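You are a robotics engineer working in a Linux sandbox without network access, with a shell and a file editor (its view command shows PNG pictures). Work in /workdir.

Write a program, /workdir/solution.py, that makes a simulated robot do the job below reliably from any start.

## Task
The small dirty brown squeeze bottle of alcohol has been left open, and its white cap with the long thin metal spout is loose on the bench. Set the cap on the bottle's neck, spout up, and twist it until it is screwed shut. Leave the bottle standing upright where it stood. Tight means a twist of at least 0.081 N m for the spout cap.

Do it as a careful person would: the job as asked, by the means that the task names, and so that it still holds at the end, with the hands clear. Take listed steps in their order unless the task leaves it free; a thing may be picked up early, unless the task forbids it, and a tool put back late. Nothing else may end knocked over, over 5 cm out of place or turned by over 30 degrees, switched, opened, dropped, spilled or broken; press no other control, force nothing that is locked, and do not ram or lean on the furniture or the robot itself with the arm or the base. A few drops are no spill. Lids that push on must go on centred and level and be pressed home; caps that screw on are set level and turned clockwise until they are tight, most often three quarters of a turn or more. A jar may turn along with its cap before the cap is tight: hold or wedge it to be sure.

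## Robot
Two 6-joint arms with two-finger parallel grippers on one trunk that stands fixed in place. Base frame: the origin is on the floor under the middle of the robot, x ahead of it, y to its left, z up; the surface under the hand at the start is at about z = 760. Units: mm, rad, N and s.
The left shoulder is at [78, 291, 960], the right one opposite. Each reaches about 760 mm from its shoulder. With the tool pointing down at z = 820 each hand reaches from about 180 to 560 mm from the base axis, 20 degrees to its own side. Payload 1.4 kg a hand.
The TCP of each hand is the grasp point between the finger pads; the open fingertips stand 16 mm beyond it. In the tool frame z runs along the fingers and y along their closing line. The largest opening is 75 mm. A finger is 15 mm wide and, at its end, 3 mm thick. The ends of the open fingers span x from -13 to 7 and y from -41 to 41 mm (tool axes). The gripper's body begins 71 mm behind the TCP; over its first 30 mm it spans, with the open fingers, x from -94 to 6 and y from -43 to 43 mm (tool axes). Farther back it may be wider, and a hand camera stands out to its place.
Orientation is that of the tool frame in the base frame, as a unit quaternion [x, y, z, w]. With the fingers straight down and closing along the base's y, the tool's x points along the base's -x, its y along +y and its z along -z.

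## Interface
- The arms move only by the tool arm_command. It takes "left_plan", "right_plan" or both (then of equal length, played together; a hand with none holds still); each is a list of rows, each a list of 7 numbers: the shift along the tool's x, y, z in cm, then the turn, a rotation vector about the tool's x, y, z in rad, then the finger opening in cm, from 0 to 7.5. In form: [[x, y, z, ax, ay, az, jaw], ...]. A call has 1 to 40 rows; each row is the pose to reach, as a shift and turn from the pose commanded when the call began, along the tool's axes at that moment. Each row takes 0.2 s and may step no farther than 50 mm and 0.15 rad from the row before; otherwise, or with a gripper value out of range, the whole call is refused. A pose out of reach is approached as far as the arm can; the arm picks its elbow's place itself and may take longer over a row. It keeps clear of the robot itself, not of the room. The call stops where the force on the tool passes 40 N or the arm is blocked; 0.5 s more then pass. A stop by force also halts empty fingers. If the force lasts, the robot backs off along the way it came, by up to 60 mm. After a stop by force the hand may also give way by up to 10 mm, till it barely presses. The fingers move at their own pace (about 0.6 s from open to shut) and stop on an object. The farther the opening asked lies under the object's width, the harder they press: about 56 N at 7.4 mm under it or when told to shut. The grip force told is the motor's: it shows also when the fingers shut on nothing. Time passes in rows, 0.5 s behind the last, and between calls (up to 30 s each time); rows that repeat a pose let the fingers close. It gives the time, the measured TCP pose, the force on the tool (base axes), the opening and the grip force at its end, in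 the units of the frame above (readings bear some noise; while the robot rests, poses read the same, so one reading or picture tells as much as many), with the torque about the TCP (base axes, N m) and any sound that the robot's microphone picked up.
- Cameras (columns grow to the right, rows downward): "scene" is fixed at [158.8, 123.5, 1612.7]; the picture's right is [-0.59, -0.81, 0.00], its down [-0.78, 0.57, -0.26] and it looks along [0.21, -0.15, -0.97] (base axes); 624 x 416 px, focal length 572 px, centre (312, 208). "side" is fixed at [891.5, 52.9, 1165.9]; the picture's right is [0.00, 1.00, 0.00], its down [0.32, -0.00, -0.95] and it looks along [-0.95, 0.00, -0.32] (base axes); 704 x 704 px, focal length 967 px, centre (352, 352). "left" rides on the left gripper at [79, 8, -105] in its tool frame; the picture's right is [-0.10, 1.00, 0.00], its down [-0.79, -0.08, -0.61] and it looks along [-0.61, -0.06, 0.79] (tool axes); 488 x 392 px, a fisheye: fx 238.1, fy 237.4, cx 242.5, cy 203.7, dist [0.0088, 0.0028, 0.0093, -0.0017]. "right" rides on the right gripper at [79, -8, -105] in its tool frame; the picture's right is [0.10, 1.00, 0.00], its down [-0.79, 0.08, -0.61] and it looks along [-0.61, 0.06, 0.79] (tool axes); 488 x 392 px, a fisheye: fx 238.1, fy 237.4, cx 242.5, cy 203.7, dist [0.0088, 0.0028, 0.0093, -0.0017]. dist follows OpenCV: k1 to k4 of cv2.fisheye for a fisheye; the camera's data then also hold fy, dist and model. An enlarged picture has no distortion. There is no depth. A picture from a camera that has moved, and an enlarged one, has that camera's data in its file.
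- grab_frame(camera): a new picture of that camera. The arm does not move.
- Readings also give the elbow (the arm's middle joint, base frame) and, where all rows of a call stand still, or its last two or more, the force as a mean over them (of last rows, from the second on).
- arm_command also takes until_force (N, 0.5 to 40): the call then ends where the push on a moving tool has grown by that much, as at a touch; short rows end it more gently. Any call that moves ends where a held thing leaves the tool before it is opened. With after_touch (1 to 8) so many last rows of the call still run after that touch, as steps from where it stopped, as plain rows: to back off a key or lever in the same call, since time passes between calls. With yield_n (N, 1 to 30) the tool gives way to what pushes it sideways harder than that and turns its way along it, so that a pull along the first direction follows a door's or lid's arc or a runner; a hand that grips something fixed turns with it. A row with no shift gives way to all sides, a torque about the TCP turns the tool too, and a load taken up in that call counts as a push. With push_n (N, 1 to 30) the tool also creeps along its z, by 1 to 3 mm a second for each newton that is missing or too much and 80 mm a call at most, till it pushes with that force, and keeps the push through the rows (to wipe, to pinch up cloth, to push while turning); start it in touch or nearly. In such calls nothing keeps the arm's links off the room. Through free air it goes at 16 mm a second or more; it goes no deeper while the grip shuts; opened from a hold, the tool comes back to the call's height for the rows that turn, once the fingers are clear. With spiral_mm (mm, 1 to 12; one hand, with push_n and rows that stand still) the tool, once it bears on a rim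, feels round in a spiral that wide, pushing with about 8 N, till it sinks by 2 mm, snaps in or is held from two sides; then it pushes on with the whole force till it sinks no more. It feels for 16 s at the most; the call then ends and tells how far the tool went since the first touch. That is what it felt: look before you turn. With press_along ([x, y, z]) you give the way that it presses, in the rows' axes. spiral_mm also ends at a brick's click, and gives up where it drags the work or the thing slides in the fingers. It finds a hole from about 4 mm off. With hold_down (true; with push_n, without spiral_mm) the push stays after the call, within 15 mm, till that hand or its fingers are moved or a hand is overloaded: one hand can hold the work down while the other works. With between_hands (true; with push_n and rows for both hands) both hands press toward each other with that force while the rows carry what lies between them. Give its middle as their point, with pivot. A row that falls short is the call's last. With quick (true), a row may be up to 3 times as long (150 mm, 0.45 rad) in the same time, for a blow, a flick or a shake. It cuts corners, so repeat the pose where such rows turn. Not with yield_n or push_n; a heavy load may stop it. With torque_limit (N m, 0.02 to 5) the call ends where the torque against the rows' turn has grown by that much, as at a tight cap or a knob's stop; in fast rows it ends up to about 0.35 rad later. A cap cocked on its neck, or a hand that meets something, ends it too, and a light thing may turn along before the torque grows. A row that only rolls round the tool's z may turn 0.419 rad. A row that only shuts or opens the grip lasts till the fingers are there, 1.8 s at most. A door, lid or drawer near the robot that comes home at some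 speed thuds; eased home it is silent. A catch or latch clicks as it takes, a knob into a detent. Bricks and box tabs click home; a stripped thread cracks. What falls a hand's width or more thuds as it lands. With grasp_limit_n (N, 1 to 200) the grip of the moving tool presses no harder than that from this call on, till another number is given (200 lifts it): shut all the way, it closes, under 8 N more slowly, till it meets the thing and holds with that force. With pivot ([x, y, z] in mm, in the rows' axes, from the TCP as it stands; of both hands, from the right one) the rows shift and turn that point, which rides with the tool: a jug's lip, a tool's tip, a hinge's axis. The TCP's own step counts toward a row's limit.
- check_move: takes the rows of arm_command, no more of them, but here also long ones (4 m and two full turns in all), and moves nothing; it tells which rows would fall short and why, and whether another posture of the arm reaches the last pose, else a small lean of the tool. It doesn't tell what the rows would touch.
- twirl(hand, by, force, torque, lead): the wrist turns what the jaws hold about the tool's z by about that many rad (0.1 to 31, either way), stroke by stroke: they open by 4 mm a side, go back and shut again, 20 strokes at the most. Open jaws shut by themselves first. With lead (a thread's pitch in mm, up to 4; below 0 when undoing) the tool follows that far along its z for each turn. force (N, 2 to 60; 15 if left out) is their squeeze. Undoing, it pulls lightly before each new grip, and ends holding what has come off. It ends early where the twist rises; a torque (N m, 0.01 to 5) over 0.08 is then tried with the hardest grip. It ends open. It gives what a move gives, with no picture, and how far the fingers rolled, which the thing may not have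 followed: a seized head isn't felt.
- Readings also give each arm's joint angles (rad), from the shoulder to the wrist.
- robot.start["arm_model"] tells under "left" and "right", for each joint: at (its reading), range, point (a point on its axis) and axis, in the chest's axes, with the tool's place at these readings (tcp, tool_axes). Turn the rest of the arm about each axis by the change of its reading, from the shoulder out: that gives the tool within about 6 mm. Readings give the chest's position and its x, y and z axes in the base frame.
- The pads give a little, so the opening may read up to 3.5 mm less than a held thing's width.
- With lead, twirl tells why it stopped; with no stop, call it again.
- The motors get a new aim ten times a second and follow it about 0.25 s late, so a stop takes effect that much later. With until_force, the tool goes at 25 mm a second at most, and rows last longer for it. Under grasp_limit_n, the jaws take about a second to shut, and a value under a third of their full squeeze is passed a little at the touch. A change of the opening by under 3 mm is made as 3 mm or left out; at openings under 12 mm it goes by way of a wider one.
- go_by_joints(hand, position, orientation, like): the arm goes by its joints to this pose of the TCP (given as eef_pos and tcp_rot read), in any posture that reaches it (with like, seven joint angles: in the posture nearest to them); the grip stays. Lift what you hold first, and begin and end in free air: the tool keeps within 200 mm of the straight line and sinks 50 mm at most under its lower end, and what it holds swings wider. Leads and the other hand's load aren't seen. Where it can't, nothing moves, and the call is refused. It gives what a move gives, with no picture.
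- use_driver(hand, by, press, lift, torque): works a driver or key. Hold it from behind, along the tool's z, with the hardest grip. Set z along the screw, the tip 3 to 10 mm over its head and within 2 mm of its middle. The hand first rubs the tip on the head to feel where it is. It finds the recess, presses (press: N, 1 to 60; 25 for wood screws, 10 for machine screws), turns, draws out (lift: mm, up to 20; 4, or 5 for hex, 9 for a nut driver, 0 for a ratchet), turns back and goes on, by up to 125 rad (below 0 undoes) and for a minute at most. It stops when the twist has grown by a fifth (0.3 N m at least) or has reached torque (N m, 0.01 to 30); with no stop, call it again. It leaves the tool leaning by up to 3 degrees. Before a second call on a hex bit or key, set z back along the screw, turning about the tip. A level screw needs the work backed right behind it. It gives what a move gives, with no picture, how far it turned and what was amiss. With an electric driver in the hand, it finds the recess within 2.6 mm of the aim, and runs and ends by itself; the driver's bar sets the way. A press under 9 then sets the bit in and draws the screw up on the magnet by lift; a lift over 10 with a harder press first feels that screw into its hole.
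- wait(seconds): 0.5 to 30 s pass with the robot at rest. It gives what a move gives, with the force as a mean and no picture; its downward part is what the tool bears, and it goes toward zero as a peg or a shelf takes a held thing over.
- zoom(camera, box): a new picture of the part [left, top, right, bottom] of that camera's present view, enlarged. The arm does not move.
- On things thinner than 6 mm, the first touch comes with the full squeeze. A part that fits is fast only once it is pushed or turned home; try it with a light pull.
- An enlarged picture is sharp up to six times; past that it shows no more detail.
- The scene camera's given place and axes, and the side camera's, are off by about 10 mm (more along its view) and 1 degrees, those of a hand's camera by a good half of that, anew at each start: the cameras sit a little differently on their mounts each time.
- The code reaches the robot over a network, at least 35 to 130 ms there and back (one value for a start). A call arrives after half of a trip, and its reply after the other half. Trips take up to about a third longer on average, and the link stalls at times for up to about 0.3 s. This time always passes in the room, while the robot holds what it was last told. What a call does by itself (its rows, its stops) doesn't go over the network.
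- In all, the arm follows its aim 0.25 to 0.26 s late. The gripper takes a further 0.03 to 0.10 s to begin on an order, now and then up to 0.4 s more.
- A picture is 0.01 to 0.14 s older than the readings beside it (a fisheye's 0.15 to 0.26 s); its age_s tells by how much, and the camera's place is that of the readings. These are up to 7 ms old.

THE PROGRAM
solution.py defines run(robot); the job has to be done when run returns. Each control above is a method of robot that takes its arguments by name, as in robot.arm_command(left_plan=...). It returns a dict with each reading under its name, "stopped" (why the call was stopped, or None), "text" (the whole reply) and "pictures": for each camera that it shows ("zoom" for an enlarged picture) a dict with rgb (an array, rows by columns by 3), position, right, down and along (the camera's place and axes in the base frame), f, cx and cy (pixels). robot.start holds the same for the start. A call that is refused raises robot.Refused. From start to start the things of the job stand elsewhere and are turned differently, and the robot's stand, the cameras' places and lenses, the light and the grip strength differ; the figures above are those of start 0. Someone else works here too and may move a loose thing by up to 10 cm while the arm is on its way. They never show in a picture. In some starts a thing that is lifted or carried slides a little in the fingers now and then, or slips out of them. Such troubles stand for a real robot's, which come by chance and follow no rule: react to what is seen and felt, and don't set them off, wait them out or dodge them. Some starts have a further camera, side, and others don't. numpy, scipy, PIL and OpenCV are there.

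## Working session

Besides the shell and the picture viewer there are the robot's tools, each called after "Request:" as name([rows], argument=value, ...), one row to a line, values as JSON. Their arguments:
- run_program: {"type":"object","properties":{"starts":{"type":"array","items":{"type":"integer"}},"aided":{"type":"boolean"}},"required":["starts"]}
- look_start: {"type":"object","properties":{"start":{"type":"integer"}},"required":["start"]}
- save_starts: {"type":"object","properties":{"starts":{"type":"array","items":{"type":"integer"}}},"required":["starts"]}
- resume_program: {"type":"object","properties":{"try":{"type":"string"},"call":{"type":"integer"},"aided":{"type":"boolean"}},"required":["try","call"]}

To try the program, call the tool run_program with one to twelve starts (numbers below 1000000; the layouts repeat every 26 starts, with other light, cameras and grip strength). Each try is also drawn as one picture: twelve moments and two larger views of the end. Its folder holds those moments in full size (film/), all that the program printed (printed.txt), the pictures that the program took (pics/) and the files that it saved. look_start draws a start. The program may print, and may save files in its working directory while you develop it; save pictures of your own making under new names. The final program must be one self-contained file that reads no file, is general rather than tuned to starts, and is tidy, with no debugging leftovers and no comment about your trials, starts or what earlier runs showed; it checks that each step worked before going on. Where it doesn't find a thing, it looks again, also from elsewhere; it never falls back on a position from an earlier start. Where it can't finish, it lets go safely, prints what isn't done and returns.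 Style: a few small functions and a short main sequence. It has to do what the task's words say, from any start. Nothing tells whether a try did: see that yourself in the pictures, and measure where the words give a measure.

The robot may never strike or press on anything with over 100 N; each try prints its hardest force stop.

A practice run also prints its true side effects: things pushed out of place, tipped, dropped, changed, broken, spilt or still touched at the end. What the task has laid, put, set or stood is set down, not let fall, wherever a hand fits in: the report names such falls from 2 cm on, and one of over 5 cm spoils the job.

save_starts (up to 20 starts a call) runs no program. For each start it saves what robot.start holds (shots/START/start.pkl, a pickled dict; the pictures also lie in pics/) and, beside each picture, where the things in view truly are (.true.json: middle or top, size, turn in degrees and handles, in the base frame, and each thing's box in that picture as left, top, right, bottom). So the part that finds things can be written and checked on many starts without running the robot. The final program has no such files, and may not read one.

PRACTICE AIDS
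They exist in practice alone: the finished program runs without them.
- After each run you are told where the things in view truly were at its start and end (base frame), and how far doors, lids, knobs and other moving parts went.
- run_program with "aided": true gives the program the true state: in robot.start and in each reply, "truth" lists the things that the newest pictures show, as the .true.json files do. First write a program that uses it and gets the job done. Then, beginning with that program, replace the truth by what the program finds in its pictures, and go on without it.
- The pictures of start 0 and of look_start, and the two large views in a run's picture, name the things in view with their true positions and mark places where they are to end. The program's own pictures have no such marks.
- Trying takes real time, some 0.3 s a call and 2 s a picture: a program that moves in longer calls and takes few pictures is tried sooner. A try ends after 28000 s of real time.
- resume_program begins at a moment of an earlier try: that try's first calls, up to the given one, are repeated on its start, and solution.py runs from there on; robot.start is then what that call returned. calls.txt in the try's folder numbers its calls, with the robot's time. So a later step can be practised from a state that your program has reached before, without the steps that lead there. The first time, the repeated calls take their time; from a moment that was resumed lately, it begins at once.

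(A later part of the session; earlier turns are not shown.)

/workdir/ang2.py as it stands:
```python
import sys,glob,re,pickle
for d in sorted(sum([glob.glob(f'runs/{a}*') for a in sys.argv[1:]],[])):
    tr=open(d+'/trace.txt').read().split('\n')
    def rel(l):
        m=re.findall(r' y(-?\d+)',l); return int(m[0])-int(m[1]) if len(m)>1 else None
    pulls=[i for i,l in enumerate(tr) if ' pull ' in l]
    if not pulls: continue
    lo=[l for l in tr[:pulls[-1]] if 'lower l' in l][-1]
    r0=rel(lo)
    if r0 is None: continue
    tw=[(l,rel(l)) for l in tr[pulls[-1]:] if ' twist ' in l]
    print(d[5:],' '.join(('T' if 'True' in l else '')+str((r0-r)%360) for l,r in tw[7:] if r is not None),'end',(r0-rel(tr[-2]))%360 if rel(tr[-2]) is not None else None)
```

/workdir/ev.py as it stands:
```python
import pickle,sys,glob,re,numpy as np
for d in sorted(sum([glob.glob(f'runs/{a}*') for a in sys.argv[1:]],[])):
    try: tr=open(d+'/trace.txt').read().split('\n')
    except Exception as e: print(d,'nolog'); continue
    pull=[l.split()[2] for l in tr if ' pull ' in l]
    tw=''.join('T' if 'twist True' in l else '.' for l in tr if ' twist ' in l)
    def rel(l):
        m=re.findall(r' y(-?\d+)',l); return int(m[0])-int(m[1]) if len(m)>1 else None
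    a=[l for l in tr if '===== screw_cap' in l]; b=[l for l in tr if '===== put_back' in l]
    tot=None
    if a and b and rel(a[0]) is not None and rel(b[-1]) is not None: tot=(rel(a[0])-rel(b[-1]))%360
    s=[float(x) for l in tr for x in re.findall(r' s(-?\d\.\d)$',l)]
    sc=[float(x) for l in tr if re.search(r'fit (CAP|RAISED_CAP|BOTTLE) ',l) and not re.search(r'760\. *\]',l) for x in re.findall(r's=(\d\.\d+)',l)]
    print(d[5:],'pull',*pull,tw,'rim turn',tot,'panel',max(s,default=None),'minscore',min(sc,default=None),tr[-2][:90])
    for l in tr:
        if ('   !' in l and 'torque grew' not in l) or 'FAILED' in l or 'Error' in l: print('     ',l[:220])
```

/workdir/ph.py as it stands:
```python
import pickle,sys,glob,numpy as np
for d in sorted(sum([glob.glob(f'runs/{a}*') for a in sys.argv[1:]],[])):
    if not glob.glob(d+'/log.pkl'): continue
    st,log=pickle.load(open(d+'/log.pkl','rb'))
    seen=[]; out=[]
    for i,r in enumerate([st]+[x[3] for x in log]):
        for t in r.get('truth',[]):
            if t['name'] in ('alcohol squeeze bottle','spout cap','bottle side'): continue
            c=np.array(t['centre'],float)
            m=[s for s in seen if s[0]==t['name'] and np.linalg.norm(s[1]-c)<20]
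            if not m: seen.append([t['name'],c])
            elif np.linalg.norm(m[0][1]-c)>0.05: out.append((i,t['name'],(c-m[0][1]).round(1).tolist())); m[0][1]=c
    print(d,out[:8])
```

Request:
run_program(starts=[2106,2107,2109,2117,2118,2121,2110,2119], aided=true)

```text
start 2106: the program ran to its end; ended at 464 s after 360 calls; force stops 0; side effects: none; picture: runs/069_start2106/film.png
truly, at the start (base frame, mm): alcohol squeeze bottle middle [403.0, 17.0, 802.0], turned 84.0 degrees; bottle side middle [405.0, 31.0, 797.0], slid to -0.0 (shut 0.0, open 5.0); spout cap middle [360.0, 60.0, 782.0], turned 90.0 degrees; star screwdriver middle [547.0, 124.0, 822.0], turned 90.0 degrees; flat screwdriver middle [547.0, 148.0, 822.0], turned 90.0 degrees; three-wing screwdriver middle [547.0, 172.0, 822.0], turned 90.0 degrees; screwdriver rack middle [545.0, 135.0, 794.0], turned 90.0 degrees; customer phone middle [582.0, -58.0, 764.0], turned 88.0 degrees; replacement battery middle [585.0, 30.0, 762.0], turned 93.0 degrees; customer phone middle [585.0, -145.0, 764.0], turned 92.0 degrees; bottle cap middle [610.0, 265.0, 872.0], turned 30.0 degrees; alcohol refill bottle middle [610.0, 265.0, 817.0], turned 30.0 degrees; bit case lid middle [582.0, -265.0, 780.0], turned to -0.0 degrees (shut 0.0, open 110.0)
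truly, at the end (base frame, mm): alcohol squeeze bottle middle [402.0, 16.0, 802.0], turned 77.0 degrees; spout cap middle [402.0, 16.0, 867.0], turned 167.0 degrees; three-wing screwdriver middle [547.0, 172.0, 822.0], turned 90.0 degrees; solder reel middle [560.0, -370.0, 774.0], turned 110.0 degrees; bottle side middle [405.0, 30.0, 797.0], slid to -0.0 (shut 0.0, open 5.0); flat screwdriver middle [547.0, 148.0, 822.0], turned 90.0 degrees; soldering iron middle [555.0, 433.0, 798.0], turned 90.0 degrees; star screwdriver middle [547.0, 124.0, 822.0], turned 90.0 degrees; bottle cap middle [610.0, 265.0, 872.0], turned 30.0 degrees; iron rest middle [555.0, 460.0, 781.0], turned 90.0 degrees; bit case lid middle [582.0, -265.0, 780.0], turned to -0.0 degrees (shut 0.0, open 110.0); screwdriver rack middle [545.0, 135.0, 794.0], turned 90.0 degrees; bit case middle [580.0, -265.0, 769.0], turned 90.0 degrees; alcohol refill bottle middle [610.0, 265.0, 817.0], turned 30.0 degrees; bottle cap middle [640.0, 345.0, 892.0], turned 30.0 degrees; distilled water bottle middle [640.0, 345.0, 827.0], turned 30.0 degrees
truly, parts that move: bottle side slides from 0 (shut) to 5 (open) mm: -0 at the start, -0 to -0 on the way, -0 at the end; bit case lid turns from 0 (shut) to 110 (open) degrees: -0 at the start, -0 to -0 on the way, -0 at the end
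Trouble: the cap is not where it was expected.
Trouble: the bottle is not where it was expected.
Done: the cap is screwed tight and the bottle stands where it stood.

start 2107: the program ran to its end; ended at 464 s after 337 calls; force stops 0; side effects: none; picture: runs/069_start2107/film.png
truly, at the start (base frame, mm): alcohol squeeze bottle middle [415.0, -72.0, 802.0], turned 49.0 degrees; bottle side middle [425.0, -61.0, 797.0], slid to -0.0 (shut 0.0, open 5.0); spout cap middle [360.0, -40.0, 782.0], turned 90.0 degrees; three-wing screwdriver middle [547.0, 72.0, 822.0], turned 90.0 degrees; flat screwdriver middle [547.0, 48.0, 822.0], turned 90.0 degrees; star screwdriver middle [547.0, 24.0, 822.0], turned 90.0 degrees; screwdriver rack middle [545.0, 35.0, 794.0], turned 90.0 degrees; customer phone middle [582.0, -158.0, 764.0], turned 88.0 degrees; bottle cap middle [610.0, 165.0, 872.0], turned 30.0 degrees; customer phone middle [585.0, -245.0, 764.0], turned 92.0 degrees; replacement battery middle [585.0, -70.0, 762.0], turned 93.0 degrees; alcohol refill bottle middle [610.0, 165.0, 817.0], turned 30.0 degrees; bit case lid middle [582.0, -365.0, 780.0], turned to -0.0 degrees (shut 0.0, open 110.0); bottle cap middle [640.0, 245.0, 892.0], turned 30.0 degrees; bit case middle [580.0, -365.0, 769.0], turned 90.0 degrees; parts tray middle [640.0, 55.0, 767.0], turned 90.0 degrees
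truly, at the end (base frame, mm): alcohol squeeze bottle middle [411.0, -67.0, 802.0], turned -11.0 degrees; soldering iron middle [555.0, 333.0, 798.0], turned 90.0 degrees; iron rest middle [555.0, 360.0, 781.0], turned 90.0 degrees; spout cap middle [411.0, -67.0, 867.0], turned 123.0 degrees; bottle side middle [425.0, -70.0, 797.0], slid to -0.0 (shut 0.0, open 5.0); bottle cap middle [640.0, 245.0, 892.0], turned 30.0 degrees; bit case lid middle [582.0, -365.0, 780.0], turned to -0.0 degrees (shut 0.0, open 110.0); bottle cap middle [610.0, 165.0, 872.0], turned 30.0 degrees; bit case middle [580.0, -365.0, 769.0], turned 90.0 degrees; solder reel middle [560.0, -470.0, 774.0], turned 110.0 degrees; soldering iron cord middle [554.0, 542.0, 764.0]; distilled water bottle middle [640.0, 245.0, 827.0], turned 30.0 degrees; soldering dial middle [647.0, 451.0, 844.0], turned to 0.0 degrees (shut 0.0, open 180.0); three-wing screwdriver middle [547.0, 72.0, 822.0], turned 90.0 degrees; alcohol refill bottle middle [610.0, 165.0, 817.0], turned 30.0 degrees; customer phone middle [585.0, -245.0, 764.0], turned 92.0 degrees
truly, parts that move: bottle side slides from 0 (shut) to 5 (open) mm: -0 at the start, -0 to 2.4 on the way, -0 at the end; bit case lid turns from 0 (shut) to 110 (open) degrees: -0 at the start, -0 to -0 on the way, -0 at the end; soldering dial turns from 0 (shut) to 180 (open) degrees: 0 at the start, 0 to 0 on the way, 0 at the end
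Trouble: the cap is not where it was expected.
Done: the cap is screwed tight and the bottle stands where it stood.

start 2109: the program ran to its end; ended at 546 s after 389 calls; force stops 0; side effects: none; picture: runs/069_start2109/film.png
truly, at the start (base frame, mm): alcohol squeeze bottle middle [464.0, -64.0, 802.0], turned -161.0 degrees; spout cap middle [410.0, -40.0, 782.0], turned 90.0 degrees; bottle side middle [450.0, -69.0, 797.0], slid to -0.0 (shut 0.0, open 5.0); three-wing screwdriver middle [597.0, 72.0, 822.0], turned 90.0 degrees; flat screwdriver middle [597.0, 48.0, 822.0], turned 90.0 degrees; star screwdriver middle [597.0, 24.0, 822.0], turned 90.0 degrees; screwdriver rack middle [595.0, 35.0, 794.0], turned 90.0 degrees; customer phone middle [635.0, -245.0, 764.0], turned 92.0 degrees; customer phone middle [632.0, -158.0, 764.0], turned 88.0 degrees; bit case lid middle [631.0, -365.0, 780.0], turned to -0.0 degrees (shut 0.0, open 110.0); bit case middle [630.0, -365.0, 769.0], turned 90.0 degrees; bottle cap middle [660.0, 165.0, 872.0], turned 30.0 degrees; replacement battery middle [635.0, -70.0, 762.0], turned 93.0 degrees; solder reel middle [610.0, -470.0, 774.0], turned 110.0 degrees; alcohol refill bottle middle [660.0, 165.0, 817.0], turned 30.0 degrees
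truly, at the end (base frame, mm): alcohol squeeze bottle middle [464.0, -68.0, 802.0], turned 162.0 degrees; spout cap middle [464.0, -68.0, 867.0], turned 141.0 degrees; soldering iron middle [605.0, 333.0, 798.0], turned 90.0 degrees; bottle side middle [451.0, -63.0, 797.0], slid to -0.0 (shut 0.0, open 5.0); iron rest middle [605.0, 360.0, 781.0], turned 90.0 degrees; bit case lid middle [631.0, -365.0, 780.0], turned to -0.0 degrees (shut 0.0, open 110.0); solder reel middle [610.0, -470.0, 774.0], turned 110.0 degrees; bit case middle [630.0, -365.0, 769.0], turned 90.0 degrees; customer phone middle [635.0, -245.0, 764.0], turned 92.0 degrees; bottle cap middle [660.0, 165.0, 872.0], turned 30.0 degrees; soldering iron cord middle [604.0, 542.0, 764.0]; bottle cap middle [690.0, 245.0, 892.0], turned 30.0 degrees; three-wing screwdriver middle [597.0, 72.0, 822.0], turned 90.0 degrees; alcohol refill bottle middle [660.0, 165.0, 817.0], turned 30.0 degrees; distilled water bottle middle [690.0, 245.0, 827.0], turned 30.0 degrees; flat screwdriver middle [597.0, 48.0, 822.0], turned 90.0 degrees
truly, parts that move: bottle side slides from 0 (shut) to 5 (open) mm: -0 at the start, -0 to 2.5 on the way, -0 at the end; bit case lid turns from 0 (shut) to 110 (open) degrees: -0 at the start, -0 to -0 on the way, -0 at the end
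Trouble: the cap is not where it was expected.
Trouble: the bottle is not where it was expected.
Done: the cap is screwed tight and the bottle stands where it stood.

start 2117: the program ran to its end; ended at 504 s after 367 calls; force stops 0; side effects: none; picture: runs/069_start2117/film.png
truly, at the start (base frame, mm): alcohol squeeze bottle middle [441.0, -57.0, 802.0], turned 177.0 degrees; spout cap middle [410.0, 60.0, 782.0], turned 90.0 degrees; bottle side middle [427.0, -56.0, 797.0], slid to -0.0 (shut 0.0, open 5.0); star screwdriver middle [597.0, 124.0, 822.0], turned 90.0 degrees; flat screwdriver middle [597.0, 148.0, 822.0], turned 90.0 degrees; three-wing screwdriver middle [597.0, 172.0, 822.0], turned 90.0 degrees; screwdriver rack middle [595.0, 135.0, 794.0], turned 90.0 degrees; bit case lid middle [631.0, -265.0, 780.0], turned to -0.0 degrees (shut 0.0, open 110.0); customer phone middle [635.0, -145.0, 764.0], turned 92.0 degrees; bit case middle [630.0, -265.0, 769.0], turned 90.0 degrees; replacement battery middle [635.0, 30.0, 762.0], turned 93.0 degrees; customer phone middle [632.0, -58.0, 764.0], turned 88.0 degrees
truly, at the end (base frame, mm): alcohol squeeze bottle middle [442.0, -59.0, 802.0], turned 164.0 degrees; spout cap middle [442.0, -59.0, 867.0], turned 152.0 degrees; bottle side middle [429.0, -55.0, 797.0], slid to -0.0 (shut 0.0, open 5.0); solder reel middle [610.0, -370.0, 774.0], turned 110.0 degrees; three-wing screwdriver middle [597.0, 172.0, 822.0], turned 90.0 degrees; flat screwdriver middle [597.0, 148.0, 822.0], turned 90.0 degrees; soldering iron middle [605.0, 433.0, 798.0], turned 90.0 degrees; star screwdriver middle [597.0, 124.0, 822.0], turned 90.0 degrees; bit case lid middle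 [631.0, -265.0, 780.0], turned to -0.0 degrees (shut 0.0, open 110.0); bottle cap middle [660.0, 265.0, 872.0], turned 30.0 degrees; bit case middle [630.0, -265.0, 769.0], turned 90.0 degrees; screwdriver rack middle [595.0, 135.0, 794.0], turned 90.0 degrees; iron rest middle [605.0, 460.0, 781.0], turned 90.0 degrees; alcohol refill bottle middle [660.0, 265.0, 817.0], turned 30.0 degrees; bottle cap middle [690.0, 345.0, 892.0], turned 30.0 degrees; distilled water bottle middle [690.0, 345.0, 827.0], turned 30.0 degrees
truly, parts that move: bottle side slides from 0 (shut) to 5 (open) mm: -0 at the start, -0 to 2.7 on the way, -0 at the end; bit case lid turns from 0 (shut) to 110 (open) degrees: -0 at the start, -0 to -0 on the way, -0 at the end
Trouble: the cap is not where it was expected.
Trouble: the bottle is not where it was expected.
Done: the cap is screwed tight and the bottle stands where it stood.

start 2118: the program ran to its end; ended at 506 s after 383 calls; force stops 0; side effects: none; picture: runs/069_start2118/film.png
truly, at the start (base frame, mm): alcohol squeeze bottle middle [418.0, 23.0, 802.0], turned -131.0 degrees; spout cap middle [360.0, 60.0, 782.0], turned 90.0 degrees; bottle side middle [409.0, 12.0, 797.0], slid to -0.0 (shut 0.0, open 5.0); star screwdriver middle [547.0, 124.0, 822.0], turned 90.0 degrees; flat screwdriver middle [547.0, 148.0, 822.0], turned 90.0 degrees; three-wing screwdriver middle [547.0, 172.0, 822.0], turned 90.0 degrees; screwdriver rack middle [545.0, 135.0, 794.0], turned 90.0 degrees; bottle cap middle [610.0, 265.0, 872.0], turned 30.0 degrees; replacement battery middle [585.0, 30.0, 762.0], turned 93.0 degrees; alcohol refill bottle middle [610.0, 265.0, 817.0], turned 30.0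 degrees; customer phone middle [582.0, -58.0, 764.0], turned 88.0 degrees; customer phone middle [585.0, -145.0, 764.0], turned 92.0 degrees; bottle cap middle [640.0, 345.0, 892.0], turned 30.0 degrees; parts tray middle [640.0, 155.0, 767.0], turned 90.0 degrees; bit case lid middle [582.0, -265.0, 780.0], turned to -0.0 degrees (shut 0.0, open 110.0); bit case middle [580.0, -265.0, 769.0], turned 90.0 degrees
truly, at the end (base frame, mm): alcohol squeeze bottle middle [420.0, 25.0, 802.0], turned 179.0 degrees; three-wing screwdriver middle [547.0, 172.0, 822.0], turned 90.0 degrees; soldering iron middle [555.0, 433.0, 798.0], turned 90.0 degrees; bottle cap middle [610.0, 265.0, 872.0], turned 30.0 degrees; flat screwdriver middle [547.0, 148.0, 822.0], turned 90.0 degrees; iron rest middle [555.0, 460.0, 781.0], turned 90.0 degrees; solder reel middle [560.0, -370.0, 774.0], turned 110.0 degrees; spout cap middle [420.0, 25.0, 867.0], turned 134.0 degrees; star screwdriver middle [547.0, 124.0, 822.0], turned 90.0 degrees; bottle cap middle [640.0, 345.0, 892.0], turned 30.0 degrees; alcohol refill bottle middle [610.0, 265.0, 817.0], turned 30.0 degrees; screwdriver rack middle [545.0, 135.0, 794.0], turned 90.0 degrees; bottle side middle [406.0, 25.0, 797.0], slid to -0.0 (shut 0.0, open 5.0); bit case lid middle [582.0, -265.0, 780.0], turned to -0.0 degrees (shut 0.0, open 110.0); bit case middle [580.0, -265.0, 769.0], turned 90.0 degrees; distilled water bottle middle [640.0, 345.0, 827.0], turned 30.0 degrees
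truly, parts that move: bottle side slides from 0 (shut) to 5 (open) mm: -0 at the start, -0 to 2.5 on the way, -0 at the end; bit case lid turns from 0 (shut) to 110 (open) degrees: -0 at the start, -0 to -0 on the way, -0 at the end
Trouble: the cap is not where it was expected.
Trouble: the bottle is not where it was expected.
Done: the cap is screwed tight and the bottle stands where it stood.

start 2121: the program ran to its end; ended at 482 s after 365 calls; force stops 0; side effects: none; picture: runs/069_start2121/film.png
truly, at the start (base frame, mm): alcohol squeeze bottle middle [464.0, -200.0, 802.0], turned 177.0 degrees; spout cap middle [360.0, -40.0, 782.0], turned 90.0 degrees; bottle side middle [450.0, -199.0, 797.0], slid to -0.0 (shut 0.0, open 5.0); star screwdriver middle [547.0, 24.0, 822.0], turned 90.0 degrees; flat screwdriver middle [547.0, 48.0, 822.0], turned 90.0 degrees; three-wing screwdriver middle [547.0, 72.0, 822.0], turned 90.0 degrees; screwdriver rack middle [545.0, 35.0, 794.0], turned 90.0 degrees; bit case lid middle [581.0, -365.0, 780.0], turned to -0.0 degrees (shut 0.0, open 110.0); bit case middle [580.0, -365.0, 769.0], turned 90.0 degrees; customer phone middle [585.0, -245.0, 764.0], turned 92.0 degrees; solder reel middle [560.0, -470.0, 774.0], turned 110.0 degrees; customer phone middle [582.0, -158.0, 764.0], turned 88.0 degrees; bottle cap middle [610.0, 165.0, 872.0], turned 30.0 degrees; jar lid middle [675.0, -340.0, 832.0], turned 100.0 degrees; replacement battery middle [585.0, -70.0, 762.0], turned 93.0 degrees; waste solvent jar middle [675.0, -340.0, 797.0], turned 100.0 degrees
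truly, at the end (base frame, mm): alcohol squeeze bottle middle [467.0, -205.0, 802.0], turned 150.0 degrees; spout cap middle [467.0, -205.0, 867.0], turned 135.0 degrees; bottle side middle [455.0, -198.0, 797.0], slid to -0.0 (shut 0.0, open 5.0); iron rest middle [555.0, 360.0, 781.0], turned 90.0 degrees; bit case lid middle [581.0, -365.0, 780.0], turned to -0.0 degrees (shut 0.0, open 110.0); solder reel middle [560.0, -470.0, 774.0], turned 110.0 degrees; bit case middle [580.0, -365.0, 769.0], turned 90.0 degrees; customer phone middle [585.0, -245.0, 764.0], turned 92.0 degrees; bottle cap middle [610.0, 165.0, 872.0], turned 30.0 degrees; bottle cap middle [640.0, 245.0, 892.0], turned 30.0 degrees; three-wing screwdriver middle [547.0, 72.0, 822.0], turned 90.0 degrees; distilled water bottle middle [640.0, 245.0, 827.0], turned 30.0 degrees; flat screwdriver middle [547.0, 48.0, 822.0], turned 90.0 degrees; customer phone middle [582.0, -158.0, 764.0], turned 88.0 degrees; soldering dial middle [647.0, 451.0, 844.0], turned to 0.0 degrees (shut 0.0, open 180.0); star screwdriver middle [547.0, 24.0, 822.0], turned 90.0 degrees
truly, parts that move: bottle side slides from 0 (shut) to 5 (open) mm: -0 at the start, -0 to 2.6 on the way, -0 at the end; bit case lid turns from 0 (shut) to 110 (open) degrees: -0 at the start, -0 to -0 on the way, -0 at the end; soldering dial turns from 0 (shut) to 180 (open) degrees: 0 at the start, 0 to 0 on the way, 0 at the end
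Trouble: the cap is not where it was expected.
Trouble: the bottle is not where it was expected.
Done: the cap is screwed tight and the bottle stands where it stood.

start 2110: the program ran to its end; ended at 448 s after 327 calls; force stops 0; side effects: none; picture: runs/069_start2110/film.png
truly, at the start (base frame, mm): alcohol squeeze bottle middle [519.0, -34.0, 802.0], turned 1.0 degrees; spout cap middle [410.0, 10.0, 782.0], turned 90.0 degrees; bottle side middle [533.0, -34.0, 797.0], slid to -0.0 (shut 0.0, open 5.0); three-wing screwdriver middle [597.0, 122.0, 822.0], turned 90.0 degrees; flat screwdriver middle [597.0, 98.0, 822.0], turned 90.0 degrees; star screwdriver middle [597.0, 74.0, 822.0], turned 90.0 degrees; screwdriver rack middle [595.0, 85.0, 794.0], turned 90.0 degrees; bottle cap middle [660.0, 215.0, 872.0], turned 30.0 degrees; customer phone middle [632.0, -108.0, 764.0], turned 88.0 degrees; alcohol refill bottle middle [660.0, 215.0, 817.0], turned 30.0 degrees; customer phone middle [635.0, -195.0, 764.0], turned 92.0 degrees; replacement battery middle [635.0, -20.0, 762.0], turned 93.0 degrees; bottle cap middle [690.0, 295.0, 892.0], turned 30.0 degrees; bit case lid middle [631.0, -315.0, 780.0], turned to -0.0 degrees (shut 0.0, open 110.0); bit case middle [630.0, -315.0, 769.0], turned 90.0 degrees; parts tray middle [690.0, 105.0, 767.0], turned 90.0 degrees
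truly, at the end (base frame, mm): alcohol squeeze bottle middle [518.0, -32.0, 802.0], turned -16.0 degrees; solder reel middle [610.0, -420.0, 774.0], turned 110.0 degrees; soldering iron middle [605.0, 383.0, 798.0], turned 90.0 degrees; bit case lid middle [631.0, -315.0, 780.0], turned to -0.0 degrees (shut 0.0, open 110.0); bit case middle [630.0, -315.0, 769.0], turned 90.0 degrees; iron rest middle [605.0, 410.0, 781.0], turned 90.0 degrees; spout cap middle [518.0, -32.0, 867.0], turned 149.0 degrees; three-wing screwdriver middle [597.0, 122.0, 822.0], turned 90.0 degrees; bottle cap middle [660.0, 215.0, 872.0], turned 30.0 degrees; flat screwdriver middle [597.0, 98.0, 822.0], turned 90.0 degrees; customer phone middle [635.0, -195.0, 764.0], turned 92.0 degrees; bottle side middle [532.0, -36.0, 797.0], slid to -0.0 (shut 0.0, open 5.0); bottle cap middle [690.0, 295.0, 892.0], turned 30.0 degrees; star screwdriver middle [597.0, 74.0, 822.0], turned 90.0 degrees; alcohol refill bottle middle [660.0, 215.0, 817.0], turned 30.0 degrees
truly, parts that move: bottle side slides from 0 (shut) to 5 (open) mm: -0 at the start, -0 to 2.6 on the way, -0 at the end; bit case lid turns from 0 (shut) to 110 (open) degrees: -0 at the start, -0 to -0 on the way, -0 at the end
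Trouble: the cap is not where it was expected.
Trouble: the bottle is not where it was expected.
Done: the cap is screwed tight and the bottle stands where it stood.

start 2119: the program ran to its end; ended at 495 s after 365 calls; force stops 0; side effects: none; picture: runs/069_start2119/film.png
truly, at the start (base frame, mm): alcohol squeeze bottle middle [482.0, -54.0, 802.0], turned -73.0 degrees; bottle side middle [486.0, -68.0, 797.0], slid to -0.0 (shut 0.0, open 5.0); spout cap middle [460.0, 10.0, 782.0], turned 90.0 degrees; star screwdriver middle [647.0, 74.0, 822.0], turned 90.0 degrees; flat screwdriver middle [647.0, 98.0, 822.0], turned 90.0 degrees; three-wing screwdriver middle [647.0, 122.0, 822.0], turned 90.0 degrees; screwdriver rack middle [645.0, 85.0, 794.0], turned 90.0 degrees; customer phone middle [682.0, -108.0, 764.0], turned 88.0 degrees
truly, at the end (base frame, mm): alcohol squeeze bottle middle [480.0, -53.0, 802.0], turned -70.0 degrees; spout cap middle [480.0, -53.0, 867.0], turned 166.0 degrees; bottle side middle [485.0, -66.0, 797.0], slid to -0.0 (shut 0.0, open 5.0); soldering iron middle [655.0, 383.0, 798.0], turned 90.0 degrees; iron rest middle [655.0, 410.0, 781.0], turned 90.0 degrees; three-wing screwdriver middle [647.0, 122.0, 822.0], turned 90.0 degrees; solder reel middle [660.0, -420.0, 774.0], turned 110.0 degrees; flat screwdriver middle [647.0, 98.0, 822.0], turned 90.0 degrees
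truly, parts that move: bottle side slides from 0 (shut) to 5 (open) mm: -0 at the start, -0 to -0 on the way, -0 at the end; bit case lid turns from 0 (shut) to 110 (open) degrees: -0 at the start, -0 to -0 on the way, -0 at the end
Trouble: the cap is not where it was expected.
Trouble: the bottle is not where it was expected.
Done: the cap is screwed tight and the bottle stands where it stood.
```

```bash
cd /workdir && cp prog.py solution.py && cmp solution.py dev/prog_v11.py && echo restored; python3 ang2.py 069; python3 ev.py 069 | cut -c1-190; python3 ph.py 069; python3 slips2.py 069 2>&1 | tail -20; grep -h SHIFTED runs/069*/trace.txt
```

```text
restored
069_start2106 T260 T263 270 270 T270 T270 T270 end 270
069_start2107 T258 T263 270 270 270 270 271 T270 end 270
069_start2109 257 T261 T265 271 271 271 271 T270 T270 end 270
069_start2110 259 T262 T262 271 T270 T270 end 270
069_start2117 T261 T261 266 271 T270 T270 T270 end 270
069_start2118 255 T262 T263 271 271 271 271 271 271 end 270
069_start2119 T264 T265 272 T271 271 272 T271 T271 end 271
069_start2121 T260 T263 270 271 270 T270 T270 end 269
069_start2106 pull True ........TT..TTT rim turn 241 panel -0.0 minscore 0.07 [360] end | cap 402,16,844 y167 t0 bot 402,16,760 y77 t0 s-0.0 real 1032
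      [15] FAILED the cap is not where it was expected | cap 360,60,760 y90 t0 bot 403,17,760 y84 t0 s-0.0
      [54] FAILED the bottle is not where it was expected | cap 364,174,769 y107 t1 bot 403,17,760 y84 t0 s-0.0
069_start2107 pull True ........TT.....T rim turn 243 panel 2.4 minscore 0.07 [337] end | cap 411,-67,844 y123 t0 bot 411,-67,760 y-11 t0 s-0.0 real 1128
      [19] FAILED the cap is not where it was expected | cap 360,-40,760 y90 t0 bot 415,-72,760 y49 t0 s-0.0
069_start2109 pull True .T.......TT....TT rim turn 241 panel 2.5 minscore 0.16 [389] end | cap 464,-68,844 y141 t0 bot 464,-68,760 y162 t0 s-0.0 real 1297
      [15] FAILED the cap is not where it was expected | cap 410,-40,760 y90 t0 bot 464,-64,760 y-161 t0 s-0.0
      [62] FAILED the bottle is not where it was expected | cap 388,168,773 y115 t3 bot 464,-64,760 y-161 t0 s-0.0
069_start2110 pull True .........TT.TT rim turn 241 panel 2.6 minscore 0.08 [327] end | cap 518,-32,844 y149 t0 bot 518,-32,760 y-16 t0 s-0.0 real 1015
      [15] FAILED the cap is not where it was expected | cap 410,10,760 y90 t0 bot 519,-34,760 y1 t0 s-0.0
      [54] FAILED the bottle is not where it was expected | cap 389,164,774 y108 t0 bot 519,-34,760 y1 t0 s-0.0
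069_start2117 pull True ........TT..TTT rim turn 240 panel 2.7 minscore 0.07 [367] end | cap 442,-59,844 y152 t0 bot 442,-59,760 y164 t0 s-0.0 real 1099
      [21] FAILED the cap is not where it was expected | cap 410,60,760 y90 t0 bot 441,-57,760 y177 t0 s-0.0
      [62] FAILED the bottle is not where it was expected | cap 389,156,773 y101 t0 bot 441,-57,760 y177 t0 s-0.0
069_start2118 pull True .........TT...... rim turn 242 panel 2.5 minscore 0.12 [383] end | cap 420,25,844 y134 t0 bot 420,25,760 y179 t0 s-0.0 real 1228
      [15] FAILED the cap is not where it was expected | cap 360,60,760 y90 t0 bot 418,23,760 y-131 t0 s-0.0
      [59] FAILED the bottle is not where it was expected | cap 381,160,773 y107 t1 bot 418,23,760 y-131 t0 s-0.0
069_start2119 pull True ........TT.T..TT rim turn 242 panel -0.0 minscore 0.07 [365] end | cap 480,-53,844 y166 t0 bot 480,-53,760 y-70 t0 s-0.0 real 1140
      [15] FAILED the cap is not where it was expected | cap 460,10,760 y90 t0 bot 482,-54,760 y-73 t0 s-0.0
      [17]    ! ['left hand out of reach, approached as far as the arm can: row 2 (row 2: joint 4 at its end (1 is at the shoulder); short by 7.0 mm'] | cap 460,10,760 y90 t0 bot 482,-54,760
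      [18]    ! ['left hand out of reach, approached as far as the arm can: row 2 (row 2: joint 4 at its end (1 is at the shoulder); short by 11.0 m'] | cap 460,10,760 y90 t0 bot 482,-54,760
      [19]    ! ["left hand out of reach, approached as far as the arm can: row 1 (row 1: the arm can't take that pose from this posture; short by 7"] | cap 460,10,760 y90 t0 bot 482,-54,760
      [19] FAILED the left hand does not get clear | cap 460,10,760 y90 t0 bot 482,-54,760 y-73 t0 s-0.0
      [22]    ! ['left hand out of reach, approached as far as the arm can: row 2 (row 2: joint 4 at its end (1 is at the shoulder); short by 11.0 m'] | cap 460,10,760 y90 t0 bot 482,-54,760
      [56] FAILED the bottle is not where it was expected | cap 408,160,772 y104 t1 bot 482,-54,760 y-73 t0
069_start2121 pull True ........TT...TT rim turn 240 panel 2.6 minscore 0.14 [365] end | cap 467,-205,844 y135 t0 bot 467,-205,760 y150 t0 s-0.0 real 1128
      [15] FAILED the cap is not where it was expected | cap 360,-40,760 y90 t0 bot 464,-200,760 y177 t0 s-0.0
      [60] FAILED the bottle is not where it was expected | cap 381,147,771 y116 t1 bot 464,-200,760 y177 t0 s-0.0
runs/069_start2106 []
runs/069_start2107 []
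runs/069_start2109 []
runs/069_start2110 []
runs/069_start2117 []
runs/069_start2118 []
runs/069_start2119 []
runs/069_start2121 []
[12] SHIFTED cap [-19.9   9.4   0. ]
[51] SHIFTED bottle [78.3 53.8  0. ]
[16] SHIFTED cap [-82. -48.   0.]
[71] SHIFTED bottle [-11.9  10.7   0. ]
[12] SHIFTED cap [69.8 -5.3  0. ]
[59] SHIFTED bottle [ -8.3 -20.4   0. ]
[12] SHIFTED cap [-71.   63.2   0. ]
[51] SHIFTED bottle [-34.2  29.2   0. ]
[18] SHIFTED cap [-27.4 -12.1   0. ]
[59] SHIFTED bottle [69.9  4.3  0. ]
[12] SHIFTED cap [ 37.7 -59.    0. ]
[56] SHIFTED bottle [ 85.9 -40.5   0. ]
[12] SHIFTED cap [ 51.1 -80.1   0. ]
[53] SHIFTED bottle [ 8.4 94.6  0. ]
[12] SHIFTED cap [ 18.5 -11.9   0. ]
[57] SHIFTED bottle [ 62.4 -31.8   0. ]
```

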